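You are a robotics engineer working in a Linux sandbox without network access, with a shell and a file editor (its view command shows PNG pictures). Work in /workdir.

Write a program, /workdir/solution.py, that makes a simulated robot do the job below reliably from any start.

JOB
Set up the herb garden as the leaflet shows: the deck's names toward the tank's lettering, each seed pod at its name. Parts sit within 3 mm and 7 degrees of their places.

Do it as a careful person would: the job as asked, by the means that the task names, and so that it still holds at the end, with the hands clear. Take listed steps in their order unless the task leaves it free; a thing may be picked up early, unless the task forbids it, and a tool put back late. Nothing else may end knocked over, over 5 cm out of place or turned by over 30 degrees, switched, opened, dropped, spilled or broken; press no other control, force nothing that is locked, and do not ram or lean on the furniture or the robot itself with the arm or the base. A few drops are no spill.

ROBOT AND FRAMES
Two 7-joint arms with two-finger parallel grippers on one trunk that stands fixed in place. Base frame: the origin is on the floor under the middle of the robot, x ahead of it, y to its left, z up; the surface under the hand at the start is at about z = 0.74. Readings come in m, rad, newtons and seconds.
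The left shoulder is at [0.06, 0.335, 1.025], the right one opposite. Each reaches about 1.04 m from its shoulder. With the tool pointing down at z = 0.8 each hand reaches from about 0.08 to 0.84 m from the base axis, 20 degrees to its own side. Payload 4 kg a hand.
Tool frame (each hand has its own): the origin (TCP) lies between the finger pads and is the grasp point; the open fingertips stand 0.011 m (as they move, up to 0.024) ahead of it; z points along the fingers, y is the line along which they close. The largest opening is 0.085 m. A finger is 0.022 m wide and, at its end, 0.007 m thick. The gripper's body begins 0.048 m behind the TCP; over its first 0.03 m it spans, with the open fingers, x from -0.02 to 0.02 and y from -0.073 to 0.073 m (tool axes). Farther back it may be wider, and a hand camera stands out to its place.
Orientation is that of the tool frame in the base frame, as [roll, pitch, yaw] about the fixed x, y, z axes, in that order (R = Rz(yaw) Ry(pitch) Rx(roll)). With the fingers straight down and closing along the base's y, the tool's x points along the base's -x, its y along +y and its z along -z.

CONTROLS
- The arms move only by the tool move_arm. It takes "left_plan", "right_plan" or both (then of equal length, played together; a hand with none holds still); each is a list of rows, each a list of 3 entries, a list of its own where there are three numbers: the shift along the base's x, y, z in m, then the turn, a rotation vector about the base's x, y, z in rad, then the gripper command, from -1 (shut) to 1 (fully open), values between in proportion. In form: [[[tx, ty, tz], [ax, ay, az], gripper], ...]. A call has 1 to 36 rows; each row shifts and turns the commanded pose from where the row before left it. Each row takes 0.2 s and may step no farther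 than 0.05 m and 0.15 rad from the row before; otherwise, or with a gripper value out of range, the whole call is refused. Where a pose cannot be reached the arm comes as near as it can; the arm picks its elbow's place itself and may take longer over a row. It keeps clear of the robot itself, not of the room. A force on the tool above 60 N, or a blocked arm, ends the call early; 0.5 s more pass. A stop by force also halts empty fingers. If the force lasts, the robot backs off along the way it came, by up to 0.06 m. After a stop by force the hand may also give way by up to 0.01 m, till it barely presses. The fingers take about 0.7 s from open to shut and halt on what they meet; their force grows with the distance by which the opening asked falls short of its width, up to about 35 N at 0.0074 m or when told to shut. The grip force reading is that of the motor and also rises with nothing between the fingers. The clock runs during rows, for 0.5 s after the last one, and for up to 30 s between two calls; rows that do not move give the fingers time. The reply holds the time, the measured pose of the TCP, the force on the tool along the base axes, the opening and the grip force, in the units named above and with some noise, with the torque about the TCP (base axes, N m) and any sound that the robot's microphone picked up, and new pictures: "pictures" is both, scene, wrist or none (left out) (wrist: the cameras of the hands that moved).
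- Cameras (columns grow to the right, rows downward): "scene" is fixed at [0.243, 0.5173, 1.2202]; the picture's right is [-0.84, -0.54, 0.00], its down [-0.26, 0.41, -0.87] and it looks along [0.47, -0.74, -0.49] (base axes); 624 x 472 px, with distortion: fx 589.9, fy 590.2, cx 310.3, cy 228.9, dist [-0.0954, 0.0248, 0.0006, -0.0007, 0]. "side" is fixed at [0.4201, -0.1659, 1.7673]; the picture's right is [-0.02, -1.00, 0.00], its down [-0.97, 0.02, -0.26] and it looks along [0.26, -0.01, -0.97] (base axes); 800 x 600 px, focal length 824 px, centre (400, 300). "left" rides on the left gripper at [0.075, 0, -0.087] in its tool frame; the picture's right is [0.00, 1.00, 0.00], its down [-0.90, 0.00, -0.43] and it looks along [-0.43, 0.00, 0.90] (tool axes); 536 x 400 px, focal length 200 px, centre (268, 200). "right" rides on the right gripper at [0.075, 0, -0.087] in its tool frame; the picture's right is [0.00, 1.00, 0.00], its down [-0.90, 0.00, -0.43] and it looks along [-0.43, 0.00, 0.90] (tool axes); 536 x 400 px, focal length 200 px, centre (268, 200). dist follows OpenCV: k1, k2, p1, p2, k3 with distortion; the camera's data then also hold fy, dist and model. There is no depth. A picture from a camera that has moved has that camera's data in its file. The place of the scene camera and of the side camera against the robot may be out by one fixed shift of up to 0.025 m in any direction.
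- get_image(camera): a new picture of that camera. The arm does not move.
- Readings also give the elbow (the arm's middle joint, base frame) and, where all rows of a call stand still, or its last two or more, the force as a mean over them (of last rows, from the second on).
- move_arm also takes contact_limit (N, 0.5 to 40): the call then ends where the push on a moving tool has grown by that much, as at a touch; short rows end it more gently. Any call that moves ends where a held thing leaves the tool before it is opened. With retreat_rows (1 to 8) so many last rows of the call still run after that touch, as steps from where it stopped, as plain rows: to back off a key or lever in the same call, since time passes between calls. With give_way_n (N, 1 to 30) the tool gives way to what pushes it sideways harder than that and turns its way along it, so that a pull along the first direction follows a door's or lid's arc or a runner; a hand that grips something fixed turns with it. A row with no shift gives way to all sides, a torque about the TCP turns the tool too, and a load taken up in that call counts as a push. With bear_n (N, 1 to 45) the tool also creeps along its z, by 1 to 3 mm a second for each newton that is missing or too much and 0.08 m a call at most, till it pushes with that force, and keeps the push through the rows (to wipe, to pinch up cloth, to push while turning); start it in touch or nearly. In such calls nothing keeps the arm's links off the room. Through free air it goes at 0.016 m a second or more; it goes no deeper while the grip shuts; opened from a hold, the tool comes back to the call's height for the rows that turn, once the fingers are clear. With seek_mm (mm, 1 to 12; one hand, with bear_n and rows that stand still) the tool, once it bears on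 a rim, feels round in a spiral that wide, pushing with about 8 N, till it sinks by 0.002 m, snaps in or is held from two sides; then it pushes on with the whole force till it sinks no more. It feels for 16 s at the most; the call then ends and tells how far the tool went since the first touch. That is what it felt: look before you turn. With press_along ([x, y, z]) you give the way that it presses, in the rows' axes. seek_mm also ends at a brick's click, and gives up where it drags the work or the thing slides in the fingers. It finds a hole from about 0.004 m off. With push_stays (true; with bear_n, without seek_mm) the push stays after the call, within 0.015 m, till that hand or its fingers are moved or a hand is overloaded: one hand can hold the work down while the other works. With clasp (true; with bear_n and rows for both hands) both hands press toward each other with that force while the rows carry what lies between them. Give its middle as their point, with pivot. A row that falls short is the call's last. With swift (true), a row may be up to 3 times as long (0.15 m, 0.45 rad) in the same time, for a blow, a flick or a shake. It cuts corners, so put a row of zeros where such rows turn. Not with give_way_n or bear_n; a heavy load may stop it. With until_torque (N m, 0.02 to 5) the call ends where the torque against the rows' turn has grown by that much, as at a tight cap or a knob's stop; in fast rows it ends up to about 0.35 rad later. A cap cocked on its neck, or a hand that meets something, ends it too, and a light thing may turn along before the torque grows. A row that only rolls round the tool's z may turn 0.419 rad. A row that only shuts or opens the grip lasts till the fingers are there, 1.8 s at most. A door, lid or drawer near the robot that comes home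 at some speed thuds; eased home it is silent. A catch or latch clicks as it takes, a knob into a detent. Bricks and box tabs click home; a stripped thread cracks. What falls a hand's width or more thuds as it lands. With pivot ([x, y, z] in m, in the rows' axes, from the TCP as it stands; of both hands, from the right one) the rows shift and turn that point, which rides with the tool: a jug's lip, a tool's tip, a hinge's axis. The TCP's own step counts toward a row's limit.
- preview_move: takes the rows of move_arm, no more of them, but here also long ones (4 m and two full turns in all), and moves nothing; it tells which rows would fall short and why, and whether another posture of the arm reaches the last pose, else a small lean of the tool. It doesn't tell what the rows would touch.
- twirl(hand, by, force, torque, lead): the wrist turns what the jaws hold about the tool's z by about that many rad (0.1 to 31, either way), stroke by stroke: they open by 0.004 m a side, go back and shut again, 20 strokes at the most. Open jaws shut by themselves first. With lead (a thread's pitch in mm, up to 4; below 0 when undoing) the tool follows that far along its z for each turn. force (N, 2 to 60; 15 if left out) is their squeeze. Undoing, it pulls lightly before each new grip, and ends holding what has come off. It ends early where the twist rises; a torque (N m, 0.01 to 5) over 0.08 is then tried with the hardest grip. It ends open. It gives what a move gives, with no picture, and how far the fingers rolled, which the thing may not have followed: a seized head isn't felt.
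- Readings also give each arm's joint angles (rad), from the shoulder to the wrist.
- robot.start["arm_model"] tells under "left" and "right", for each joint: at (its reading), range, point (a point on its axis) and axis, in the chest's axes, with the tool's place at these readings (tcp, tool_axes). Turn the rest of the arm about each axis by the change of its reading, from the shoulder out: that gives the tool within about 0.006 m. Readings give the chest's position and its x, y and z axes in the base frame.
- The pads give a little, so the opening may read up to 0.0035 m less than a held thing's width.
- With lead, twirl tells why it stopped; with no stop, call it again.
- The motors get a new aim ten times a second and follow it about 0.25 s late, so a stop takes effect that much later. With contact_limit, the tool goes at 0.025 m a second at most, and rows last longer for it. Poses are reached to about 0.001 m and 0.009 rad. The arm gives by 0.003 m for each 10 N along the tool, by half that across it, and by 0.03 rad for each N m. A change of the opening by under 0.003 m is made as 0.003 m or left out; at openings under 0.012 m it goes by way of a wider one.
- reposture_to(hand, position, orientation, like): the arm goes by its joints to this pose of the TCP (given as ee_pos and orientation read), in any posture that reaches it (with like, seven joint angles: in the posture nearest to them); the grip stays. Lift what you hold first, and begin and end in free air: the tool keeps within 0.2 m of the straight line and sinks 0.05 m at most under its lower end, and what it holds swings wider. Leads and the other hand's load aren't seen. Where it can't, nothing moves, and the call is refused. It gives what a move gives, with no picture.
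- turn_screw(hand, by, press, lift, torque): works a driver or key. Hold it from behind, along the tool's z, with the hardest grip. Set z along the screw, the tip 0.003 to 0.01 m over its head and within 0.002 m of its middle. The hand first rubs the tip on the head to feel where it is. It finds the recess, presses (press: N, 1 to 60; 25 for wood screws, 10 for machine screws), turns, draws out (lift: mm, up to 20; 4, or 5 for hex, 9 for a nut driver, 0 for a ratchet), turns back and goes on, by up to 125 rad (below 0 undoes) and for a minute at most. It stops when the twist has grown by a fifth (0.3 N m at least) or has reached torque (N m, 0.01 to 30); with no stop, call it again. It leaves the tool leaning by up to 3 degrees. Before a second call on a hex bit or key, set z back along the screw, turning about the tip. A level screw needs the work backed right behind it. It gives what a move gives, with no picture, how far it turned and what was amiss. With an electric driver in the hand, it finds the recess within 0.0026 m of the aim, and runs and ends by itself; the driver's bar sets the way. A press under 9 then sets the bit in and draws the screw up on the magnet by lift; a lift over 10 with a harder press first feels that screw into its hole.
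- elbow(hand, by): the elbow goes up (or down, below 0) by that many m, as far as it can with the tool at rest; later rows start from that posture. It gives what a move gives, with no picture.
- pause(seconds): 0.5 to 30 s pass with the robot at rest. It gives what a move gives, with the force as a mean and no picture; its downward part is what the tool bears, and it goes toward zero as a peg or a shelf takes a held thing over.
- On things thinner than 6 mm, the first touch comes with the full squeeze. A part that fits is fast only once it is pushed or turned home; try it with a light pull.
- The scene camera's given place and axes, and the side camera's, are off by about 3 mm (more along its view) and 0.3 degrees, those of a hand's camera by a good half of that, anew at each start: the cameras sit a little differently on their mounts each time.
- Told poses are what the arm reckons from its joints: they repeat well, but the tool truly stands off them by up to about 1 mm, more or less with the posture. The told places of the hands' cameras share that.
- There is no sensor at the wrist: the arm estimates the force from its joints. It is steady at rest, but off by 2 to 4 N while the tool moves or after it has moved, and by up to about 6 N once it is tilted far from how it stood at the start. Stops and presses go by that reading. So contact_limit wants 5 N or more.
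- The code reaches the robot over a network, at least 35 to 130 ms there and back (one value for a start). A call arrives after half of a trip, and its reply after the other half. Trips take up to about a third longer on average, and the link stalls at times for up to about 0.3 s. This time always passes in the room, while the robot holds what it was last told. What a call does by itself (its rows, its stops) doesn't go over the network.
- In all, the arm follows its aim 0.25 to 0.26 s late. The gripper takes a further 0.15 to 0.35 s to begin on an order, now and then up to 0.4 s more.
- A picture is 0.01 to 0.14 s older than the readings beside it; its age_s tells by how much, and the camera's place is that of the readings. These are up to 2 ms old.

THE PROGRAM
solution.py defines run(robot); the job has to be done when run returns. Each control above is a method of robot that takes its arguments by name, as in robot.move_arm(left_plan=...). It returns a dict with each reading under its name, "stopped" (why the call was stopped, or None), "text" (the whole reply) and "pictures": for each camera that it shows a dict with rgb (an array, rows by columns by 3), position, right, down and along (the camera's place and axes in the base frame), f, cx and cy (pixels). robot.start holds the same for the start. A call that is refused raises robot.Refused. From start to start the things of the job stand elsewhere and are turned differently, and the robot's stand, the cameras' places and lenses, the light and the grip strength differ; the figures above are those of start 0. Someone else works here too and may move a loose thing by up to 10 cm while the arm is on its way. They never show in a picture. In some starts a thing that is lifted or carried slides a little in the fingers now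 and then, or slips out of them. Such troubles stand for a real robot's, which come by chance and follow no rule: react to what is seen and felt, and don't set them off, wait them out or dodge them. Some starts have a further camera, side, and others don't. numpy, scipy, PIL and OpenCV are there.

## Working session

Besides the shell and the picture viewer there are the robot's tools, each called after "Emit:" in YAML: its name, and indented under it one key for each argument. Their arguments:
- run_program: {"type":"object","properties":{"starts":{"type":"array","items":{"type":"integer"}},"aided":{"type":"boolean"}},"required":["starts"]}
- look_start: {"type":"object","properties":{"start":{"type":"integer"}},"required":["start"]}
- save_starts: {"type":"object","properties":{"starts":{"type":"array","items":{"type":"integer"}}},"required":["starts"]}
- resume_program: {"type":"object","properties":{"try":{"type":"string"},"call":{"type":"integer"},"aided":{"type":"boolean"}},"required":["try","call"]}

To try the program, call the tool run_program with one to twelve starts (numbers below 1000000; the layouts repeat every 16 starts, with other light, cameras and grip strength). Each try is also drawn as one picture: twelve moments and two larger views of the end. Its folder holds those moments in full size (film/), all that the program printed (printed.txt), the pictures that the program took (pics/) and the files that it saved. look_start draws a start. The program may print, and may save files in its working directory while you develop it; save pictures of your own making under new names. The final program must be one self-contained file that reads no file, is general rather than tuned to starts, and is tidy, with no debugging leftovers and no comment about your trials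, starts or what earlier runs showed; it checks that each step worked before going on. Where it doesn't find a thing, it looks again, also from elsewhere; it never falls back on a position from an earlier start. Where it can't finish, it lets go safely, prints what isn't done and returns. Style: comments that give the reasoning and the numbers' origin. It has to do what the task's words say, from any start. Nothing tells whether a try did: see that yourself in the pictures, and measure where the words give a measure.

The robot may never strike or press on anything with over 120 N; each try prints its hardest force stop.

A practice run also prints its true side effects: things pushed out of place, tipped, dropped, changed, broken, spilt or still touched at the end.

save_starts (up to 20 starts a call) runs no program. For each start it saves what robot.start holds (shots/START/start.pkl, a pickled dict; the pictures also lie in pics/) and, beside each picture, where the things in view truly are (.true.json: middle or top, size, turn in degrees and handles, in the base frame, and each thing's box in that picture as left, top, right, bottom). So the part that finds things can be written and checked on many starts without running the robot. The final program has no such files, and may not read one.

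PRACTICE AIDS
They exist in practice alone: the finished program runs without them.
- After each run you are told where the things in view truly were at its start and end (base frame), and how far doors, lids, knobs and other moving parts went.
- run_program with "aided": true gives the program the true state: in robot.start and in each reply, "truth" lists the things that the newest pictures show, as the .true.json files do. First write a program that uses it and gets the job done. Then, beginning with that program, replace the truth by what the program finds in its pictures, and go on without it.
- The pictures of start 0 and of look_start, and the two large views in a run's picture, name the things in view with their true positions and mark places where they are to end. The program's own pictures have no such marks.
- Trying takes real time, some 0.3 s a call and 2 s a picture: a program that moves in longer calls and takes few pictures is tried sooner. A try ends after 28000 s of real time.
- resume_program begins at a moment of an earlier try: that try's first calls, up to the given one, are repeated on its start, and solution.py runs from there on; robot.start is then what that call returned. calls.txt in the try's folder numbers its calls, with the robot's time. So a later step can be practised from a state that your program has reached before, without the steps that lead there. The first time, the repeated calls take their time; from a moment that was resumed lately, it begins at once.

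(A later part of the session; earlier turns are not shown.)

```bash
cd /workdir && cat src/30_vision.py src/40_search.py
```

```text
# ---------------------------------------------------------------- pictures

# A hand camera in its tool's frame, as the pictures' data give it; its axes are right, down, along.
CAMERA = shift(0.075, 0, -0.0875) @ turn(-25.48 * DEG * Y) @ turn(np.pi / 2 * Z)
TABLE_LIGHT = 100       # pictures are scaled so that the table has this grey value
CELL = 3 * MM           # the part of the table that is searched, as a grid
FIELD = np.stack(np.meshgrid(np.arange(0.38, 1.0, CELL), np.arange(-0.82, 0.46, CELL), 0, indexing="ij"), -1)[:, :, 0]


class View:
    """One picture of a hand camera, with soft maps that tell how well each pixel fits each paint."""

    def __init__(self, picture, gap, mount=np.eye(4), gains=np.ones(3)):
        # The common ceiling keeps overexposed white from taking on a tint.
        self.rgb = np.minimum(picture["rgb"] * gains, 255 * gains.min()).astype(np.float32)
        axes = np.array([picture[k] for k in ("right", "down", "along")])
        told = shift(picture["position"]) @ turn(Rotation.from_matrix(axes.T).as_rotvec())
        self.tool, self.gap = told @ inverse(CAMERA), gap
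        self.remount(mount)
        self.focal = picture["f"]
        self.centre = np.array([picture["cx"], picture["cy"]]) - 0.5    # pixel i spans i to i + 1
        self.free = self.past_gripper()
        self.measure_colours()

    def remount(self, mount):
        camera = self.tool @ CAMERA @ mount
        self.eye, self.axes = camera[:3, 3], camera[:3, :3].T

    def project(self, points):
        local = (np.asarray(points) - self.eye) @ self.axes.T
        return self.centre + self.focal * local[..., :2] / np.maximum(local[..., 2:], 0.005)

    def sight(self, pixels):
        flat = (np.asarray(pixels, float) - self.centre) / self.focal
        return flat @ self.axes[:2] + self.axes[2]

    def on_level(self, pixels, height):
        sight = self.sight(pixels)
        return self.eye + sight * (height - self.eye[2]) / np.minimum(sight[..., 2:], -1e-3)

    def past_gripper(self):
        hidden = np.zeros(self.rgb.shape[:2], np.uint8)
        for block in gripper_blocks(self.gap):
            corners = np.round(self.project(apply(self.tool, block))).astype(np.int32)
            cv2.fillConvexPoly(hidden, cv2.convexHull(corners), 1)
        return 1 - cv2.dilate(hidden, np.ones((3, 3), np.uint8)).astype(np.float32)

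    def measure_colours(self):
        rgb = cv2.GaussianBlur(self.rgb, (0, 0), 0.7)
        red, green, blue = cv2.split(rgb)
        total = red + green + blue + 30     # the 30 calms the hue of dark, grainy pixels
        self.warm, self.green = (red - blue) / total, (2 * green - red - blue) / total
        self.light = rgb.mean(2) / TABLE_LIGHT
        self.maps = {}

    def balance(self):
        """From a view of the whole table: the gains that make white neutral and the table TABLE_LIGHT."""
        pixels = self.project(FIELD + TABLE_Z * Z)
        colours = self.sample(cv2.blur(self.rgb, (3, 3)), pixels)[self.sample(self.free, pixels) > 0.99]
        table, colours = np.median(colours.mean(1)), colours[colours.max(1) < 245]
        white = np.median(colours[colours.min(1) >= np.percentile(colours.min(1), 96)], axis=0)
        return white.mean() / white * TABLE_LIGHT / table

    def paint(self, name):
        if name not in self.maps:
            self.maps[name] = PAINTS[name](self.warm, self.green, self.light).astype(np.float32)
        return self.maps[name]

    @staticmethod
    def sample(image, pixels):
        flat = np.asarray(pixels, np.float32).reshape(len(pixels), -1, 2)
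        values = cv2.remap(image, flat, None, cv2.INTER_LINEAR, borderMode=cv2.BORDER_CONSTANT)
        return values.reshape(np.shape(pixels)[:-1] + image.shape[2:])


def band(value, a, b, c, d):
    return np.minimum(ramp(value, a, b), ramp(value, d, c))


# By warmth, greenness and light. In balanced pictures the wooden top reads about (0.14, 0.01, 1),
# white (0, 0, 1.9), a dome (-0.06, 0.02, 1.6), the deck (-0.08, -0.02, 0.7), the pump (-0.08, -0.03, 0.3).
PAINTS = {
    "white": lambda w, g, l: band(w, -0.16, -0.08, 0.03, 0.11) * band(g, -0.2, -0.1, 0.1, 0.2) * ramp(l, 0.3, 0.8),
    "glass": lambda w, g, l: band(w, -0.25, -0.18, -0.02, 0.10) * band(g, -0.15, -0.05, 0.12, 0.22) * ramp(l, 0.3, 0.7),
    "metal": lambda w, g, l: ramp(w, 0.12, 0.03) * band(g, -0.2, -0.1, 0.1, 0.2),
    "slate": lambda w, g, l: ramp(w, 0.08, -0.02) * band(g, -0.2, -0.1, 0.1, 0.2) * band(l, 0.08, 0.2, 1.05, 1.4),
    "black": lambda w, g, l: ramp(l, 0.85, 0.25) * ramp(w, 0.16, 0.04) * band(g, -0.3, -0.15, 0.15, 0.3),
    "darker": lambda w, g, l: -np.log(l + 0.1),
    "paler": lambda w, g, l: 0.6 * ramp(w, 0.14, 0.02) + 0.8 * np.log(l + 0.1),
    "vivid": lambda w, g, l: ramp(np.hypot(w + 0.05, g), 0.12, 0.35),
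    "blue": lambda w, g, l: ramp(w, -0.15, -0.3) * ramp(g, -0.35, -0.2) * ramp(l, 0.2, 0.4),
    "green": lambda w, g, l: ramp(g, 0.12, 0.33) * ramp(w, 0.2, 0.1),
    "yellow": lambda w, g, l: ramp(g, 0.09, 0.2) * ramp(w, 0.12, 0.25),
    "purple": lambda w, g, l: ramp(g, -0.1, -0.28) * ramp(w, 0.15, 0.0),
    "orange": lambda w, g, l: ramp(w, 0.25, 0.39) * ramp(g, 0.12, 0.02),
}


# ---------------------------------------------------------------- fitting a shape to its edges

def first_hit(parts, eye, sight):
    """For rays eye + t * sight: the t at which each meets one of the parts."""
    nearest = np.full(len(sight), np.inf)
    for part in parts:
        back = inverse(part.pose)
        local_eye, local_sight = apply(back, eye), sight @ back[:3, :3].T
        for solid in part.shape.solids:
            nearest = np.minimum(nearest, solid.entry(local_eye, local_sight))
    return nearest


def visible_edges(shape, pose, view, others=()):
    """The shape's edges that should show in this view, as (paint, points, outward directions)."""
    eye = apply(inverse(pose), view.eye)
    marks = [mark for mark in shape.marks if mark.face[0] @ pose[2, :3] > 0.75]
    plain = None if marks else "any" if shape.paint == "metal" else shape.paint     # metal mirrors any colour
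    paints = {solid: solid.paint or plain for solid in shape.solids + shape.hulls}
    groups = []
    for solid, paint in paints.items():
        if paint:
            points, outward = solid.outline(eye)
            # An edge shows if the ray just outside it passes the same paint and all that is nearer.
            sight, keep = points + MM * outward - eye, np.ones(len(points), bool)
            for other in paints:
                if other is not solid and (other in shape.solids or paints[other] == paint):
                    keep &= other.entry(eye, sight) > (1e9 if paints[other] == paint else 1)
            groups.append((paint, points[keep], outward[keep]))
    for mark in marks:
        sight = mark.point - eye
        keep = dot(mark.face, unit(sight)) < -0.2
        for solid in shape.solids:
            keep &= solid.entry(eye, sight) > 0.975
        outward = unit(np.cross(mark.tangent, sight))
        outward *= np.sign(dot(outward, mark.other))[:, None]
        groups.append((mark.paint, mark.point[keep], outward[keep]))
    for paint, points, outward in groups:
        if len(points):
            points, outward = apply(pose, points), outward @ pose[:3, :3].T
            keep = view.sample(view.free, view.project(points)) > 0.99
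            keep &= first_hit(others, view.eye, points + 0.7 * MM * outward - view.eye) > 0.985
            if keep.any():
                yield paint, points[keep], outward[keep]


def find_edges(view, paint, points, outward, reach):
    """Searches across each expected edge, up to reach pixels, for a step out of the paint.

    The paint picks the edge; the plain colour gradient, which has no bias, places it.
    Returns the offsets along the picture's normals, those normals and a strength from 0 to 1.
    """
    pixels = view.project(points)
    normal = unit(outward @ view.axes[:2].T)
    steps = np.arange(-reach - 2, reach + 2.1, 0.5)
    line = pixels[:, None] + steps[:, None] * normal[:, None]
    beside = (normal[:, ::-1] * [1, -1])[:, None]
    colour = sum(view.sample(view.rgb, line + k * beside) for k in (-0.8, 0, 0.8)) / 3
    inside = view.sample(view.paint(paint), line) if paint != "any" else np.tile(-steps, (len(line), 1))
    slope = np.linalg.norm(colour[:, 2:] - colour[:, :-2], axis=2)
    slope = (slope[:, :-2] + 2 * slope[:, 1:-1] + slope[:, 2:]) / 4      # now at steps[2:-2]
    before, here, after = slope[:, 1:-3], slope[:, 2:-2], slope[:, 3:-1]    # at steps[4:-4]
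    drop = (inside[:, :-8] + inside[:, 1:-7] - inside[:, 7:-1] - inside[:, 8:]) / 2
    strength = ramp(drop, 0.05, 0.45) * ramp(here, 4, 20) * ((here >= before) & (here > after))
    strength *= view.sample(view.free, line[:, 4:-4]) > 0.99
    best = np.argmax(strength * np.sqrt(here) * np.exp(-0.5 * (steps[4:-4] / reach) ** 2), axis=1)
    rows = np.arange(len(points))
    a, b, c = before[rows, best], here[rows, best], after[rows, best]
    offset = steps[4:-4][best] + 0.25 * np.clip((a - c) / np.minimum(a - 2 * b + c, -1e-6), -1, 1)
    return offset, normal, strength[rows, best]


def edge_equations(shape, pose, view, others, reach, pivot):
    """A row for each expected edge point: how its pixel offset changes as the shape shifts and turns
    about the pivot (six numbers), the offset found, the edge's strength and its say in the match."""
    table = [np.zeros((0, 9))]
    for paint, points, outward in visible_edges(shape, pose, view, others):
        offset, normal, strength = find_edges(view, paint, points, outward, reach)
        sight = points - view.eye
        depth = (sight @ view.axes[2])[:, None]
        across = normal @ view.axes[:2]
        pull = (across - dot(across, sight)[:, None] / depth * view.axes[2]) * view.focal / depth
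        # Short sides and small features tell one turn from another, so they get nearly the say of long ones.
        sides = np.argmax(np.hstack([outward @ pose[:3, :3], -outward @ pose[:3, :3]]), axis=1)
        say = 1 / (np.bincount(sides)[sides] + 8)
        table.append(np.column_stack([pull, np.cross(points - pivot, pull), offset, strength, say]))
    return np.vstack(table)


def solve(table, stiffness, moved, reach):
    """Least squares that lets go of stray edges. Returns the step and the share of edges that agree."""
    rows, (offsets, strengths, say) = table[:, :-3], table[:, -3:].T
    step = np.zeros(len(moved))
    for scale in (reach, reach / 2, reach / 3, reach / 4):
        weights = strengths / (1 + ((offsets - rows @ step) / scale) ** 2) ** 2
        step = np.linalg.solve(rows.T @ (rows * weights[:, None]) + stiffness,
                               rows.T @ (weights * offsets) - stiffness @ moved)
    agreement = ramp(strengths, 0.05, 0.4) * ramp(np.abs(offsets - rows @ step), 1.6, 0.8)
    return step, float(say @ agreement / (say.sum() + 1e-9))


def nudged(pose, step, pivot):
    return shift(pivot + step[:3]) @ turn(step[3:]) @ shift(-pivot) @ pose


@dataclass
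class Fit:
    pose: np.ndarray
    match: float        # the share of the expected edge points that were found in place
    count: int          # how many edge points were expected

    @property
    def score(self):
        """The match, but a few points prove nothing."""
        return self.match * ramp(self.count, 10, 30)


def fit(shape, pose, views, slack, others=(), reaches=(6, 4, 3, 2, 2), axes=np.eye(3), hinge=None):
    """Moves a pose till the shape's edges lie on those in the pictures.

    slack tells how far the pose may be off: three shifts and three turns, along the given axes and
    about the hinge, a point on the shape. reaches are the search widths of the rounds, in pixels.
    """
    frame = np.kron(np.eye(2), axes)
    stiffness = frame @ np.diag(1 / np.square(slack)) @ frame.T
    moved = np.zeros(6)
    for reach in reaches:
        pivot = apply(pose, shape.solids[0].centre if hinge is None else hinge)
        table = np.vstack([edge_equations(shape, pose, view, others, reach, pivot) for view in views])
        step, match = solve(table, stiffness, moved, reach)
        moved += step
        pose = nudged(pose, step, pivot)
    return Fit(pose, match, len(table))


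def standing(distance, angle):
    """The slack of a thing that stands on a level surface of known height."""
    return np.array([distance, distance, 0.01 * MM, 0.01 * DEG, 0.01 * DEG, angle])


def afloat(distance, angle):
    return np.repeat([distance, angle], 3)


def fit_mount(part, views, others):
    """Finds how a hand camera truly sits, from pictures of one standing part from several sides."""
    stiffness = np.diag(1 / np.square([*standing(10 * MM, 3 * DEG), *[2 * MM] * 3, *[0.3 * DEG] * 3]))
    pose, mount, moved = part.pose, np.eye(4), np.zeros(12)
    for reach in (8, 6, 4, 3, 2, 2):
        tables = []
        for view in views:
            view.remount(mount)
            table = edge_equations(part.shape, pose, view, others, reach, pose[:3, 3])
            # Moving the camera one way does what moving the part the other way would.
            pull, torque = table[:, :3], table[:, 3:6] + np.cross(pose[:3, 3] - view.eye, table[:, :3])
            tables.append(np.hstack([table[:, :6], -pull @ view.axes.T, -torque @ view.axes.T, table[:, 6:]]))
        step, match = solve(np.vstack(tables), stiffness, moved, reach)
        moved += step
        pose, mount = nudged(pose, step[:6], pose[:3, 3]), mount @ shift(step[6:9]) @ turn(step[9:])
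    return mount, Fit(pose, match, sum(map(len, tables)))


# ---------------------------------------------------------------- finding parts

FOUND, CERTAIN = 0.5, 0.8       # the share of a part's edges that is in place; chance gives up to 0.35

# The ways in which a part can lie on a flat surface, as turns in degrees; the usual one first.
# A basket on its side rests on its flange and its foot, so it is 9 degrees from level.
ATTITUDES = {"post": [90 * X, 90 * Y], "pump": [0 * X, 90 * X, 90 * Y], "basket": [0 * X, 81 * X, 180 * X],
             **dict.fromkeys(("dome", *HERBS), [0 * X, 90 * X, 180 * X]), "leaflet": [-29 * X]}


def resting(kind, level):
    """The poses of a part that lies on a surface, with the middle of its first solid over the origin."""
    parts = [Part(kind, turn(attitude * DEG)) for attitude in ATTITUDES.get(kind, [0 * X])]
    return [shift(-apply(part.pose, part.shape.solids[0].centre)[:2], level - part.bottom) @ part.pose
            for part in parts]


def plan_view(views, paint, height):
    """A paint map of the table as from straight above, true for things at this height."""
    total, weight = 0, 1e-3
    for view in views:
        points = FIELD + height * Z
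        pixels = view.project(points)
        sight = unit(points - view.eye)
        # Steep rays count most: they show little of a thing's sides.
        share = view.sample(view.free, pixels) * ramp(-sight[..., 2], 0.5, 1) ** 3
        total, weight = total + share * view.sample(view.paint(paint), pixels), weight + share
    return (total / weight).astype(np.float32)


def stamp(kind, pose):
    """A filter that answers 1 where the part's footprint is full of paint and its surroundings bare."""
    solids = SHAPES[kind].solids[:1] if kind in (*HERBS, "leaflet") else SHAPES[kind].solids
    half = int(np.abs(apply(pose, SHAPES[kind].corners)[:, :2]).max() / CELL) + 5
    inside = np.zeros((2 * half + 1, 2 * half + 1), np.uint8)
    for solid in solids:
        cells = np.round((apply(pose, solid.edges.point)[:, 1::-1] / CELL + half) * 16).astype(np.int32)
        cv2.fillConvexPoly(inside, cv2.convexHull(cells), 1, shift=4)
    square = np.ones((3, 3), np.uint8)
    around = cv2.dilate(inside, square, iterations=4) - cv2.dilate(inside, square)
    if kind == "basket" and abs(pose[2, 2]) > 0.9:      # its bore is dark
        cv2.circle(inside, (half, half), round(12 * MM / CELL), 0, -1)
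        cv2.circle(around, (half, half), round(9 * MM / CELL), 2, -1)
    return (inside / inside.sum() - around / around.sum()).astype(np.float32)


def guesses(kind, rest, views, taken, most):
    """The places where the plan view looks most like the part, each as a list of the likeliest turns."""
    shape = SHAPES[kind]
    body = (shape.hulls + shape.solids)[0]
    top = apply(rest, body.edges.point)[:, 2].max()
    paint = plan_view(views, shape.paint, 0.7 * top + 0.3 * apply(rest, body.centre)[2])
    round_from_above = kind in ROUND and abs(rest[2, 2]) > 0.9
    peaks = []
    for yaw in np.arange(0, 360, 360 if round_from_above else 7.5) * DEG:
        score = cv2.filter2D(paint, -1, stamp(kind, turn(yaw * Z) @ rest), borderType=cv2.BORDER_CONSTANT)
        cells = np.argwhere((score > 0.15) & (score >= cv2.dilate(score, np.ones((7, 7), np.uint8))))
        peaks += [(score[i, j], FIELD[i, j], yaw) for i, j in cells]
    places = []
    for _, spot, yaw in sorted(peaks, key=lambda peak: -peak[0]):
        near = [turns for centre, turns in places if np.linalg.norm(centre - spot) < 0.02]
        if near and len(near[0]) < 4 or not near and len(places) < most:
            guess = Part(kind, shift(spot) @ turn(yaw * Z) @ rest)
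            if near and not any(alike(guess, other) for other in near[0]):
                near[0].append(guess)
            elif not near and not any(overlap(guess, other) for other in taken):
                places.append((spot, [guess]))
    return [turns for _, turns in places]


def overlap(part, other):
    local = apply(inverse(other.pose), part.middle)
    return any(solid.distance(local) < 2 * MM for solid in other.shape.solids)


def alike(part, other):
    return angle_between(part.pose, nearest_like(part.kind, other.pose, part.pose)) < 20 * DEG


def worth(view, part):
    """A view is good if it shows all of the part, from near and from steeply above."""
    sight = part.middle - view.eye
    shown = view.sample(view.free, view.project(apply(part.pose, part.shape.corners))).mean()
    return shown * ramp(-unit(sight)[2], 0.3, 1) / np.linalg.norm(sight)


def best_views(part, views):
    return sorted(views, key=lambda view: -worth(view, part))[:3]


def find(kind, rests, views, taken):
    """The best fit of a part of this kind that isn't one of the taken; a later rest has to fit clearly better."""
    best = Fit(np.eye(4), 0, 0)
    for rest in rests:
        to_beat = best.score + 0.1
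        for turns in guesses(kind, rest, views, taken, 8):
            for guess in turns:
                found = fit(guess.shape, guess.pose, best_views(guess, views), standing(10 * MM, 10 * DEG), taken,
                            (9, 7, 5, 4, 3, 2, 2))
                if found.score > to_beat and not any(overlap(Part(kind, found.pose), other) for other in taken):
                    best, to_beat = found, found.score
            if best.score > CERTAIN:
                return best
    return best
```

```bash
cd /workdir && cat src/50_arm.py src/60_plan.py
```

```text
# ---------------------------------------------------------------- one arm

ROW_SHIFT, ROW_TURN = 0.04, 0.14    # a little under what a row may step
TOUCH = 8       # N; the force reading wanders by 2 to 4 N while the tool moves
WRIST_BACK, ARM_LENGTH = 0.31, 0.715    # from the arm model; stretched out, the arm is 0.735 long


class Setback(Exception):
    """Something went otherwise than planned, and the step has to be begun anew."""


class Arm:
    """Rows add up on the commanded pose, not on the measured one, so that pose is kept as aim."""

    def __init__(self, robot, name):
        self.robot, self.name = robot, name
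        self.side = 1 if name == "left" else -1
        self.shoulder = np.add(robot.start["chest position"], robot.start["arm_model"][name]["point"][1])
        self.read(robot.start)
        self.aim, self.opening = self.pose, OPEN
        self.held_gap = None        # the opening on the part in the hand
        self.mount = np.eye(4)      # how the camera's true place differs from the told one
        self.gains = View(robot.start["pictures"][name], self.gap).balance()

    def read(self, reply):
        angles = Rotation.from_euler("xyz", reply[f"{self.name}_orientation"])
        self.pose = shift(reply[f"{self.name}_ee_pos"]) @ turn(angles.as_rotvec())
        self.gap = reply[f"{self.name}_finger_gap"]
        self.force = np.array(reply[f"{self.name}_wrist_force"])
        self.reply = reply

    def row(self, step=np.zeros(3), rotvec=np.zeros(3)):
        return [step.tolist(), rotvec.tolist(), float(np.clip(2 * self.opening / OPEN - 1, -1, 1))]

    def rows(self, poses, most_shift, most_turn=ROW_TURN):
        rows = []
        for start, end in zip([self.aim, *poses], poses):
            step, rotvec = end[:3, 3] - start[:3, 3], rotation_between(start, end)
            count = int(max(np.linalg.norm(step) / most_shift, np.linalg.norm(rotvec) / most_turn)) + 1
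            rows += [self.row(step / count, rotvec / count)] * count
        return rows

    def play(self, rows, **options):
        """Runs rows. Tells whether they all ran; if not, the robot goes on from where it stands."""
        for first in range(0, len(rows), 36):
            self.read(self.robot.move_arm(**{f"{self.name}_plan": rows[first:first + 36]}, **options))
            stopped = self.reply["stopped"] or "short" in self.reply["text"]
            if stopped:
                self.aim = self.pose
            if self.held_gap and self.gap < self.held_gap - 1.2 * MM:
                self.held_gap = None
                raise Setback("it left the fingers")
            if stopped:
                return False
        return True

    def move(self, *poses, step=ROW_SHIFT):
        rows, self.aim = self.rows(poses, step), poses[-1]
        if not self.play(rows):
            raise Setback(f"the {self.name} arm didn't get where it was sent")

    def feel(self, pose, step):
        """Moves till the tool is there or touches something. Tells whether it got there."""
        rows, self.aim = self.rows([pose], step), pose
        return self.play(rows, contact_limit=TOUCH)

    def rise(self, level):
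        self.move(lifted(self.aim, max(0, level - self.aim[2, 3])), step=20 * MM)

    def settle(self, pose, within=0.3 * MM):
        """The joints stick by about a millimetre, so the aim is moved till the reading is right."""
        for _ in range(5):
            miss, skew = pose[:3, 3] - self.pose[:3, 3], rotation_between(self.pose, pose)
            if np.linalg.norm(miss * [1, 1, 0.3]) < within and np.linalg.norm(skew) < 12 * within:
                break
            at = self.aim[:3, 3]
            self.move(shift(at + 0.7 * miss) @ turn(0.7 * skew) @ shift(-at) @ self.aim)

    def set_opening(self, opening):
        self.opening, self.held_gap = opening, None
        self.play([self.row()])

    def look(self):
        self.play([self.row()], pictures="wrist")
        return View(self.reply["pictures"][self.name], self.gap, self.mount, self.gains)

    def twist(self, pose):
        """How far the wrist is wound from the middle of its range; its stops are at 175 degrees.

        In the middle the camera faces away from the shoulder, and 15 degrees inward (joint readings).
        """
        return wrap(azimuth_of(pose) - heading(pose[:3, 3] - self.shoulder) + self.side * 15 * DEG)

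    def stretch(self, pose):
        return np.linalg.norm(apply(pose, -WRIST_BACK * Z) - self.shoulder)

    def route(self, start, end, level):
        """Up to the level, across, and down; the wrist turns the way that keeps it off its stops."""
        high = [shift(max(0, level - pose[2, 3]) * Z) @ pose for pose in (start, end)]
        here, there = (pose[:3, 3] for pose in high)
        swing = (self.twist(end) - self.twist(start)
                 + wrap(heading(there - self.shoulder) - heading(here - self.shoulder)))
        tilt = rotation_between(start, turn(-swing * Z) @ end)
        count = int(abs(swing) / (60 * DEG)) + 1
        across = [shift(here + share * (there - here)) @ turn(share * swing * Z) @ turn(share * tilt)
                  @ shift(-here) @ high[0] for share in np.arange(count + 1) / count]
        return across + [end]

    def can_follow(self, poses):
        try:
            reply = self.robot.preview_move(**{f"{self.name}_plan": self.rows(poses, 0.3, 1.2)})
        except self.robot.Refused:
            return False
        if "would fall short" in reply["text"]: note(reply["text"][:200])  #dev
        return "would fall short" not in reply["text"]


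# ---------------------------------------------------------------- choosing a grip

@dataclass
class Handling:
    floor: float        # the fingertips stay above this height on the part (mm), clear of what surrounds its seat
    widths: dict        # the camera's azimuth on the part (degrees) -> the width between the pads (mm)
    depth: float        # how far it sinks from the rim of its seat till it is home (mm)
    squeeze: float = 85     # how much less than the width the jaws are asked for (mm); 85 is all they have


HANDLING = {
    "pump": Handling(13, {0: 30, 90: 40}, 8),
    "deck": Handling(13, {90: 12, -90: 12}, 7),
    "basket": Handling(27, {0: 37}, 28),
    **{herb: Handling(33, {0: 23}, 34) for herb in HERBS},
    "dome": Handling(12, {0: 44}, 10, 3),       # a full grip flattens it, and it won't go over the basket
    "post": Handling(120, {90: 22, 0: 14}, 35),
    "hood": Handling(5, {90: 32, -90: 32}, 24),
}
PLAY = 6 * MM       # each open pad passes the part at this distance
MOST_LEAN = 56 * DEG


def gripper_points(gap):
    """Points all over the gripper and its camera, in the tool frame."""
    camera = apply(CAMERA, [(x, y, z) for x in (-0.022, 0.022) for y in (-0.022, 0.022) for z in (-0.025, 0.003)])
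    points = [a + share * (b - a) for block in gripper_blocks(gap) + [camera]
              for i, a in enumerate(block) for b in block[:i] for share in np.linspace(0, 1, 7)]
    _, first = np.unique(np.round(np.array(points) / (4 * MM)), axis=0, return_index=True)
    return np.vstack([np.array(points)[first], *gripper_blocks(gap)[:2]])


def lowest(tool, gap):
    return min(apply(tool, block)[:, 2].min() for block in gripper_blocks(gap))


def crowding(points, parts):
    """A cost that grows as the points come near the parts; infinite within a millimetre."""
    cost = 0
    for part in parts:
        local = apply(inverse(part.pose), points)
        for solid in part.shape.solids:
            if solid.distance(local.mean(0)) < 0.17:    # no point is farther from their middle
                distance = solid.distance(local).min() - (part.kind == "leaflet") * 8 * MM      # roughly placed
                cost += np.exp(-distance / (3 * MM)) if distance > MM else np.inf
    return 6 * cost


def grips(kind):
    """The tool poses, in the part's frame, at which it can be held, each with the width there."""
    for azimuth, width in HANDLING[kind].widths.items():
        for lean in (*range(-30, 31, 6), -60, -52, -45, -38, 38, 45, 52, 60):
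            pad = tool_pose(0 * Z, azimuth * DEG, lean * DEG) @ shift((10 * MM - tip_reach(width * MM)) * Z)
            yield lifted(pad, HANDLING[kind].floor * MM - lowest(pad, width * MM)), width * MM


def strain(arm, tool, level):
    """A cost for how awkward a pose, and the spot above it at travel level, are for the arm."""
    stretch = max(arm.stretch(tool), arm.stretch(lifted(tool, max(0, level - tool[2, 3]))))
    lean = np.arccos(np.clip(-tool[2, 2], -1, 1))
    if stretch > ARM_LENGTH or lean > MOST_LEAN or abs(arm.twist(tool)) > 168 * DEG:
        return np.inf
    return (0.4 * (lean / (20 * DEG)) ** 2 + ramp(stretch, ARM_LENGTH - 0.03, ARM_LENGTH) ** 2
            + ramp(abs(arm.twist(tool)), 120 * DEG, 168 * DEG) ** 2)


@dataclass
class Plan:
    cost: float
    arm: Arm
    width: float
    start: np.ndarray   # the part's poses, each the twin by symmetry that goes with the grip
    goal: np.ndarray
    grip: np.ndarray    # the tool's pose on the part

    @property
    def pick(self):
        return self.start @ self.grip

    @property
    def put(self):
        return self.goal @ self.grip


def travel_level(parts, hanging=0.0):
    """The TCP's height at which the fingers, and what hangs from them, pass over everything."""
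    tops = [part.top for part in parts if part.kind != "leaflet"]       # that stands behind all the rest
    return max([TABLE_Z + 60 * MM] + tops) + max(hanging, tip_reach(0)) + 25 * MM


def plans(arms, part, target, parts):
    """All ways to take a part and set it down at the target, the best first."""
    others = [other for other in parts if other is not part]
    turns, bottom, found, bodies = symmetries(part.kind), part.bottom, [], {}
    for arm in arms:
        for grip, width in grips(part.kind):
            if width not in bodies:
                bodies[width] = np.vstack([gripper_points(width + 2 * PLAY), *gripper_blocks(width + 2 * MM)[:2]])
            level = travel_level(others, grip[2, 3])
            puts = {}
            for one in turns:
                pick = part.pose @ one @ grip
                if abs(pick[2, 1]) > 0.15 or strain(arm, pick, level) == np.inf:    # the jaws have to close level
                    continue
                pick = lifted(pick, max(0, bottom + 2 * MM - lowest(pick, width)))
                cost = strain(arm, pick, level) + crowding(apply(pick, bodies[width]), others)
                cost += 0.1 * abs(arm.twist(pick) - arm.twist(arm.aim))
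                if cost == np.inf:
                    continue
                held = inverse(part.pose @ one) @ pick
                key = tuple(np.round(held[:3, 3] / MM))
                if key not in puts:
                    puts[key] = []
                    for goal in (target @ other for other in turns if other[2, 2] > 0):
                        put = goal @ held
                        put_cost = strain(arm, put, level)
                        if put_cost < np.inf:
                            put_cost += crowding(apply(lifted(put, 4 * MM), bodies[width]), others)
                        if put_cost < np.inf:
                            puts[key].append((put_cost, put, goal))
                found += [Plan(cost + put_cost + 0.2 * abs(arm.twist(put) - arm.twist(pick)),
                               arm, width, part.pose @ one, goal, held) for put_cost, put, goal in puts[key]]
    return sorted(found, key=lambda plan: plan.cost)


def viewpoints(arm, point, parts):
    """Three tool poses from which the camera sees a point from well apart."""
    level, body, options = travel_level(parts), gripper_points(OPEN), []
    ray = unit(CAMERA[:3, 2] - 0.25 * CAMERA[:3, 1])        # passes well clear of the fingertips
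    for azimuth in np.arange(0, 360, 30) * DEG:
        for lean in np.array([-12, 10, 35]) * DEG:
            tool = tool_pose(point, azimuth, lean) @ shift(-CAMERA[:3, 3])
            sight = tool[:3, :3] @ ray
            tool = shift(-sight * max(0.2, (level - tool[2, 3]) / -sight[2])) @ tool
            cost = 0.3 * strain(arm, tool, level) + crowding(apply(tool, body), parts)
            if cost < np.inf and np.hypot(*tool[:2, 3]) > 0.35:
                options.append((cost, sight, tool))
    chosen = []
    for _ in options[:3]:
        chosen.append(min(options, key=lambda option: option[0] - 4 * min(
            [1] + [np.linalg.norm(option[1] - sight) for _, sight, _ in chosen])))
    return sorted((tool for _, _, tool in chosen), key=arm.twist)
```

```bash
cd /workdir && cat src/65_bench.py src/70_job.py
```

```text
# ---------------------------------------------------------------- what stands where

@dataclass(eq=False)
class Seat:
    """A place in the finished garden."""
    kind: str
    under: "Seat" = None
    offset: tuple = (0, 0, 0)       # mm, on the part in the seat under it
    part: Part = None
    felt_home: bool = False         # the part was felt to go all the way in
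    failures: list = field(default_factory=list)    # the plans that have gone wrong

    @property
    def pose(self):
        return self.under.part.pose @ shift(np.array(self.offset) * MM)

    def holds(self, pose):
        """Whether a part at this pose is home: as near as the job asks, give or take the seat's play."""
        home = nearest_like(self.kind, self.pose, pose)
        hinge = SHAPES[self.kind].corners.mean(0) * Z
        off = apply(pose, hinge) - apply(home, hinge)
        return np.linalg.norm(off[:2]) < 3.5 * MM and abs(off[2]) < 3 * MM and angle_between(home, pose) < 7 * DEG


def leaflet_order(herbs):
    """The seats in the order of the leaflet's steps; herbs are the names on the deck, left to right."""
    tank = Seat("tank")
    deck, post = Seat("deck", tank, (0, 0, 53)), Seat("post", tank, (*SOCKET, 25))
    baskets = [Seat("basket", deck, (*hole, PLATE - 28)) for hole in HOLES]
    pods = [Seat(herb, basket, (0, 0, 4)) for herb, basket in zip(herbs, baskets)]
    domes = [Seat("dome", basket, (0, 0, 28)) for basket in baskets]
    return [tank, Seat("pump", tank, (0, 0, 4)), deck, *baskets, *pods, *domes, post, Seat("hood", post, (0, 0, 136))]


def read_herbs(deck, views):
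    """The herbs in the order of the coloured bars that go with the names on the deck."""
    bars = apply(deck.pose, np.array([[(x + along, y, PLATE) for along in (-15, 0, 15)] for x, y in BARS]) * MM)
    votes = [sum(view.sample(view.paint(colour) * view.free, view.project(bars)).sum(1) for view in views)
             for colour in HERBS.values()]
    _, order = linear_sum_assignment(np.transpose(votes), maximize=True)
    return [list(HERBS)[index] for index in order]


class Bench:
    """Keeps track of the parts. A lost one keeps its last pose, and its seat till it is found elsewhere."""

    def __init__(self):
        self.parts, self.seats = [], []
        self.lost = [Part(kind, shift(FIELD.mean((0, 1)) + TABLE_Z * Z)) for kind in KIT for _ in range(KIT[kind])]

    def but(self, part):
        return [other for other in self.parts if other is not part]

    def seat_of(self, part):
        return next((seat for seat in self.seats if seat.part is part), None)

    def loose(self, kind):
        return [part for part in self.parts if part.kind == kind and not self.seat_of(part)]

    def riders(self, part):
        """All that sits in or on a part."""
        above = [seat.part for seat in self.seats if seat.part and seat.under and seat.under.part is part]
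        return above + [rider for other in above for rider in self.riders(other)]

    @property
    def landmark(self):
        """The part that tells best where the garden is: the deck once it is on, else the tank."""
        seated = {seat.kind: seat.part for seat in self.seats if seat.part}
        return seated.get("deck", seated.get("tank"))

    def level(self):
        return travel_level(self.parts + self.lost)

    def shift_part(self, part, pose):
        change = pose @ inverse(part.pose)
        moved = self.seats[0].part if part is self.landmark else part
        for other in [moved, *self.riders(moved)]:
            other.pose = change @ other.pose

    def doubt(self, part):
        if part in self.parts:
            self.parts.remove(part)
            self.lost.append(part)

    def accept(self, part):
        self.lost.remove(part)
        self.parts.append(part)

    def unseat(self, part):
        for other in [part, *self.riders(part)] if self.seat_of(part) else []:
            self.seat_of(other).part = None
            if other is not part:
                self.doubt(other)

    def refit(self, part, views, play):
        """Fits a part that stands about where it is believed to; play is in m."""
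        reaches = (9, 7, 5, 4, 3, 2, 2) if play > 4 * MM else (4, 3, 2, 2)
        found = fit(part.shape, part.pose, views, standing(play, play / 0.06), self.but(part), reaches)
        note(" refit", part.kind, f"m{found.match:.2f} n{found.count}", dpose(part.pose, found.pose), vs(Part(part.kind, found.pose)))  #dev
        if found.score > FOUND:
            self.shift_part(part, found.pose)
        return found

    def review(self, views):
        """Doubts each part that these views ought to show and don't."""
        for part in list(self.parts):
            shown = [view for view in best_views(part, views) if worth(view, part) > 2.5]
            if shown and part.kind != "leaflet" and (part is self.landmark or not self.riders(part)):
                found = fit(part.shape, part.pose, shown, standing(2 * MM, 2 * DEG), self.but(part), (4, 3, 2))
                if found.count > 30 and found.match < 0.35:
                    note(" DOUBT", part.kind, f"m{found.match:.2f} n{found.count}", vs(part))  #dev
                    self.doubt(part)

    def search(self, views):
        """Looks for the lost parts in these views."""
        for part in sorted(self.lost, key=lambda part: list(SHAPES).index(part.kind)):
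            seat = self.seat_of(part)
            if part is self.landmark and not self.tank_stands_under(part, views):      # all was moved as one
                loose = [other for other in self.parts if not self.seat_of(other)]
                found = find(part.kind, resting(part.kind, part.bottom), views, loose)
                if found.score > FOUND:
                    self.shift_part(part, found.pose)
            else:
                found = self.near_seat(seat, views) if seat else Fit(part.pose, 0, 0)
                if found.score < CERTAIN and not (found.score > FOUND and seat.holds(found.pose)):
                    found = max(found, self.anywhere(part, views), key=lambda one: one.score)
                if found.score > FOUND:
                    self.settle(part, found.pose, views)
            note(" search", part.kind, f"m{found.match:.2f} n{found.count}", "seated" * bool(self.seat_of(part)), vs(Part(part.kind, found.pose)))  #dev
            if found.score > FOUND:
                self.accept(part)

    def tank_stands_under(self, part, views):
        tank = self.seats[0].part
        return part is not tank and fit(tank.shape, tank.pose, views, standing(2 * MM, 2 * DEG),
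                                        self.but(tank) + [part]).score > 0.4

    def near_seat(self, seat, views):
        """The best fit of a part that is in its seat, or has stuck on the way in."""
        guesses = [Part(seat.kind, lifted(seat.pose, height * MM)) for height in range(0, HANDLING[seat.kind].depth + 7, 7)]
        return max((fit(guess.shape, guess.pose, best_views(guess, views), afloat(4 * MM, 4 * DEG), self.parts,
                        (7, 5, 4, 3, 2, 2)) for guess in guesses), key=lambda found: found.score)

    def anywhere(self, part, views):
        """The best fit of a part that lies on the table, in the tank or on the deck."""
        levels = [TABLE_Z] + [other.pose[2, 3] + {"tank": 4, "deck": PLATE}[other.kind] * MM
                              for other in self.parts if other.kind in ("tank", "deck") and self.seats]
        rests = [rest for level in levels for rest in resting(part.kind, level)]
        found = find(part.kind, rests, views, self.parts)
        if 0.3 < found.score < CERTAIN:     # it may lean on something
            leaning = fit(part.shape, found.pose, best_views(Part(part.kind, found.pose), views),
                          afloat(6 * MM, 10 * DEG), self.parts, (7, 6, 5, 4, 3, 2, 2))
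            if leaning.score > found.score + 0.15:
                return leaning
        return found

    def settle(self, part, pose, views):
        """Takes a found pose. In a seat only the post and the hood on it have play enough to lean."""
        seat = self.seat_of(part)
        if not (seat and seat.holds(pose)):
            self.unseat(part)
        elif part.kind not in ("post", "hood"):
            pose = fit(part.shape, seat.pose, views, standing(2 * MM, 2 * DEG), self.parts).pose
        else:
            slack = [0.3 * MM, 0.3 * MM, 0.01 * MM, 1 * DEG, 1 * DEG, 1 * DEG]
            pose = fit(part.shape, seat.pose, views, slack, self.parts, hinge=20 * MM * Z).pose
        part.pose = pose


# ---------------------------------------------------------------- the job

TRIES = 8       # for each part
# Where the hands go to picture the table: each view takes in about 0.5 by 0.3 m.
SURVEY = {"left": ((0.44, 0.18), (0.62, 0.18), (0.60, -0.03), (0.44, -0.03)),
          "right": ((0.44, -0.26), (0.62, -0.26), (0.62, -0.50), (0.44, -0.50))}


class Job:
    def __init__(self, robot):
        self.right, self.left = self.arms = Arm(robot, "right"), Arm(robot, "left")
        self.bench = Bench()

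    # ------------------------------------------------------------ getting about and looking

    def park(self, arm):
        spot = np.array([0.42, 0.40 * arm.side, 1.02])
        if np.linalg.norm(arm.aim[:3, 3] - spot) > 0.03:
            rest = tool_pose(spot, azimuth_of(arm.aim) - 0.5 * arm.twist(arm.aim), 0)
            arm.move(*arm.route(arm.aim, rest, self.bench.level()))

    def make_way(self, arm):
        self.park(self.left if arm is self.right else self.right)

    def look_from(self, arm, tools):
        """Pictures from those of the tool poses that the arm can reach."""
        self.make_way(arm)
        views = []
        for tool in tools:
            route = arm.route(arm.aim, tool, self.bench.level())
            if arm.can_follow(route):
                arm.move(*route)
                views.append(arm.look())
        return views

    def survey(self, arm, aside=0.0):
        height = max(TABLE_Z + 0.2, self.bench.level())
        return self.look_from(arm, [tool_pose((x, y + aside * arm.side, height), 0, 22 * DEG)
                                    for x, y in SURVEY[arm.name]])

    def look_around(self, point):
        arm = self.left if point[1] > -0.03 else self.right
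        return self.look_from(arm, viewpoints(arm, point, self.bench.parts + self.bench.lost))

    def take_stock(self):
        """Looks for what is lost: round where it was last, then all over the table, then further out."""
        bench = self.bench
        for aside in (None, None, 0.0, 0.12):
            for part in list(bench.lost) if aside is None else bench.lost[:1]:
                if part in bench.lost:
                    views = (self.look_around(part.middle) if aside is None else
                             self.survey(self.left, aside) + self.survey(self.right, aside))
                    if views:
                        bench.review(views)
                        bench.search(views)
        for seat in bench.seats:
            if seat.part in bench.lost and seat.felt_home:
                print(f"The {seat.kind} doesn't show well; it was felt to go home and is nowhere else.")
                bench.accept(seat.part)
            elif seat.part in bench.lost:
                bench.unseat(seat.part)

    def calibrate(self, arm, deck):
        """Finds how the arm's camera sits, from three sides of the deck. Returns the pictures."""
        for _ in range(3):
            views = self.look_from(arm, [tool_pose(deck.middle + 0.075 * Z, -arm.side * azimuth * DEG, lean * DEG)
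                                         for azimuth, lean in ((110, 0), (20, 18), (-70, 0))])
            mount, found = fit_mount(deck, views, self.bench.but(deck))
            note("mount", arm.name, desc(mount), round(found.match, 2), len(views), vs(Part("deck", found.pose)))  #dev
            if found.match > CERTAIN:
                arm.mount, deck.pose = mount, found.pose
                break
            found = find("deck", resting("deck", TABLE_Z), views[-1:], [])      # it was moved meanwhile
            if found.score > FOUND:
                deck.pose = found.pose
        return views

    def prepare(self):
        """Finds the kit, trues the cameras and reads the deck. Tells whether all is there."""
        bench = self.bench
        for aside in (0.0, 0.12):
            shots = [(arm, view) for arm in (self.left, self.right) for view in self.survey(arm, aside)]
            views = [view for _, view in shots]
            found = find("deck", resting("deck", TABLE_Z), views, [])
            if found.score > FOUND:
                break
        else:
            return False
        deck = next(part for part in bench.lost if part.kind == "deck")
        deck.pose = found.pose
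        bench.accept(deck)
        self.calibrate(self.right, deck)
        herbs = read_herbs(deck, self.calibrate(self.left, deck))
        for arm, view in shots:
            view.remount(arm.mount)
        bench.search(views)
        found = find("leaflet", resting("leaflet", TABLE_Z + 4 * MM), views, bench.parts)
        note(herbs, "leaflet", found.match, desc(found.pose))  #dev
        if found.score > FOUND and found.pose[0, 2] > 0:        # it leans away from the robot
            bench.parts.append(Part("leaflet", found.pose))
        self.take_stock()
        bench.seats = leaflet_order(herbs)
        bench.seats[0].part = next(iter(bench.loose("tank")), None)
        return not bench.lost

    # ------------------------------------------------------------ one part

    def choose(self, seat):
        """A loose part for the seat and the best plan that the arm can follow.

        Seats are filled from the left, so the part that is worst for the right arm goes first.
        """
        bench = self.bench
        for part in sorted(bench.loose(seat.kind), key=lambda part: -np.linalg.norm(part.middle - self.right.shoulder)):
            options = sorted(plans(self.arms, part, seat.pose, bench.parts), key=lambda plan: plan.cost + sum(
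                plan.arm is old.arm and angle_between(plan.put, old.put) < 20 * DEG for old in seat.failures))
            for plan in options[:20]:
                arm, level = plan.arm, travel_level(bench.but(part), plan.grip[2, 3])
                self.make_way(arm)
                if arm.can_follow(arm.route(arm.aim, plan.pick, level) + arm.route(plan.pick, plan.put, level)):
                    return part, plan
        return None, None

    def pick(self, part, plan):
        """Takes the part. Returns its pose in the tool's frame."""
        arm, bench = plan.arm, self.bench
        part.pose, arm.opening = plan.start, plan.width + 2 * PLAY
        arm.move(*arm.route(arm.aim, plan.pick, bench.level())[:-1])
        view = arm.look()
        if bench.refit(part, [view], 6 * MM).score <= FOUND:
            bench.doubt(part)
        bench.review([view])
        if bench.lost or np.linalg.norm(part.pose[:3, 3] - plan.start[:3, 3]) > 5 * MM:
            raise Setback("something has been moved")
        if not arm.feel(part.pose @ plan.grip, 10 * MM):
            raise Setback("the fingers met something")
        arm.settle(part.pose @ plan.grip, 0.6 * MM)
        if bench.refit(part, [arm.look()], 3 * MM).score < 0.35:
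            raise Setback("it isn't between the fingers")
        arm.settle(part.pose @ plan.grip, 0.6 * MM)
        arm.set_opening(max(0, plan.width - HANDLING[part.kind].squeeze * MM))
        note(" gap", arm.gap, arm.reply[arm.name + "_gripper_force"])  #dev
        if not plan.width - 2.7 * MM < arm.gap < plan.width + 2 * MM:
            raise Setback("the jaws didn't close on it as they should")
        arm.held_gap = arm.gap
        # The jaws centre the part and square it to the pads; along them it stays where it was seen.
        error = inverse(arm.pose) @ part.pose @ plan.grip
        return shift(error[:3, 3] * (X + Z)) @ turn(rotation_between(np.eye(4), error) * Y) @ inverse(plan.grip)

    def in_hand(self, arm, part, hold, view):
        part.pose = view.tool @ hold
        hinge = inverse(hold)[:3, 3]
        found = fit(part.shape, part.pose, [view], [3 * MM, 0.5 * MM, 2 * MM, 0.5 * DEG, 3 * DEG, 0.5 * DEG],
                    self.bench.but(part), axes=view.tool[:3, :3], hinge=hinge)
        note(" held", part.kind, f"m{found.match:.2f} n{found.count}", dpose(hold, inverse(view.tool) @ found.pose), vs(Part(part.kind, found.pose)), "was", vs(part, view.tool))  #dev
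        if found.count > 80 and found.match > 0.6 and part.kind not in ROUND:
            part.pose = found.pose
        return inverse(view.tool) @ part.pose

    def sight_seat(self, arm, part, hold, seat, play):
        """Looks at the seat and at the part in the hand. Returns the hold as it is now."""
        bench, view = self.bench, arm.look()
        hold = self.in_hand(arm, part, hold, view)
        landmark, before = bench.landmark, seat.pose
        found = bench.refit(landmark, [view], play)
        if found.count > 30 and found.match < 0.35:
            bench.doubt(landmark)
        if bench.lost or np.linalg.norm(seat.pose[:3, 3] - before[:3, 3]) > 10 * MM:
            raise Setback("the garden has been moved")
        if seat.under.part is not landmark and seat.under.kind != "post":
            bench.refit(seat.under.part, [view], 2 * MM)
        return hold

    def insert(self, arm, part, put, plan):
        """Lowers the part into its seat, trying all round the aim if it lands on the rim.

        Tells whether it went all the way; else it is far enough in to fall home.
        """
        depth = HANDLING[part.kind].depth * MM
        # Where the fingers would land on the deck before the part is home, it falls the last bit.
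        body, others = gripper_points(plan.width), self.bench.but(part)
        short = next((k * MM for k in range(6) if crowding(apply(lifted(put, (k - 0.5) * MM), body), others) < np.inf),
                     6 * MM)
        start = depth + 3 * MM
        for k in range(40):
            # A sunflower spiral: 1.2 mm between neighbours, which is less than any seat's play.
            above = shift(0.65 * MM * np.sqrt(k) * np.array([np.cos(2.4 * k), np.sin(2.4 * k)]), start) @ put
            arm.rise(above[2, 3])
            arm.move(above)
            arm.settle(above)
            arm.feel(lifted(arm.aim, (short or -4 * MM) - start), 2 * MM)
            high = arm.pose[2, 3] - put[2, 3]
            note(" down", k, f"short {short / MM:.0f}", dpose(put, arm.pose), vs(Part(part.kind, put @ inverse(plan.grip))))  #dev
            if high < max(depth / 2, short + 2 * MM) or high < depth - 12 * MM:
                return high < short + 2 * MM
            start = max(start, high + 3 * MM)
        raise Setback("it doesn't go in")

    def put(self, part, plan, hold, seat):
        arm, bench = plan.arm, self.bench
        level = travel_level(bench.but(part), plan.grip[2, 3])
        arm.rise(level)
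        hold = self.in_hand(arm, part, hold, arm.look())  #dev

        def over(height):
            return lifted(nearest_like(part.kind, seat.pose, plan.goal) @ inverse(hold), height)

        arm.move(*arm.route(arm.aim, over(0), level)[:-1])
        hold = self.sight_seat(arm, part, hold, seat, 6 * MM)
        above = over((HANDLING[part.kind].depth + 7) * MM)
        arm.move(lifted(above, max(0, level - above[2, 3])))
        if not arm.feel(above, 5 * MM):
            raise Setback("it met something on the way down")
        arm.settle(above)
        hold = self.sight_seat(arm, part, hold, seat, 2 * MM)
        seat.felt_home = self.insert(arm, part, over(0), plan)
        push(arm, part)  #dev
        part.pose = nearest_like(part.kind, seat.pose, plan.goal)
        arm.set_opening(plan.width + 8 * MM)
        arm.rise(bench.level())
        found = bench.refit(part, [arm.look()], 2 * MM)
        seat.part = part
        # One view can't tell how the post and the hood lean.
        if not (seat.felt_home and found.score > FOUND and seat.holds(found.pose)) or part.kind in ("post", "hood"):
            bench.doubt(part)

    def let_go(self, part, plan, seat):
        """After a setback: what is still held goes back to where it was taken, and the hand withdraws."""
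        arm, bench = plan.arm, self.bench
        try:
            if arm.held_gap:
                level = travel_level(bench.but(part) + bench.lost, plan.grip[2, 3])
                arm.move(*arm.route(arm.aim, plan.pick, level)[:-1])
                arm.feel(plan.pick, 3 * MM)
        except Setback:
            pass
        if arm.gap < plan.width + 3 * MM:       # it was in the hand, so it is somewhere below
            part.pose = shift(arm.pose[:2, 3] - plan.pick[:2, 3], 0) @ plan.start
            if np.linalg.norm(arm.pose[:2, 3] - plan.put[:2, 3]) < 0.02:
                part.pose, seat.part, seat.felt_home = plan.goal, part, False
        arm.set_opening(plan.width + 2 * PLAY)
        bench.doubt(part)
        arm.rise(bench.level())

    def install(self, seat):
        """One go at filling a seat. Tells whether another is worth it."""
        part, plan = self.choose(seat)
        if not plan:
            return False
        note("==", part.kind, plan.arm.name, f"cost {plan.cost:.1f}", tdesc(plan.arm, plan.pick), "->", tdesc(plan.arm, plan.put), plan.arm.reply["time_s"])  #dev
        try:
            self.put(part, plan, self.pick(part, plan), seat)
        except Setback as setback:
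            print(f"The {part.kind}: {setback}.")
            note(" SETBACK", vs(part))  #dev
            self.let_go(part, plan, seat)
        self.take_stock()
        if not seat.part:
            seat.failures.append(plan)
        return len(seat.failures) < TRIES

    # ------------------------------------------------------------ all parts

    def empty_seats(self):
        return [seat for seat in self.bench.seats if not seat.part]

    def assemble(self):
        if not self.prepare():
            print("Nothing is done. Not found:", ", ".join(part.kind for part in self.bench.lost))
            return
        while self.empty_seats() and not self.bench.lost and self.install(self.empty_seats()[0]):
            pass

    def finish(self):
        missing = [seat.kind for seat in self.empty_seats()]
        if self.bench.seats:
            print("Not in place: " + ", ".join(missing) if missing else "The garden is set up.")
        for arm in self.arms:
            self.park(arm)


def run(robot):
    job = Job(robot)
    try:
        job.assemble()
    except (Setback, robot.Refused) as trouble:
        print(f"Stopped: {trouble}.")
    job.finish()
```

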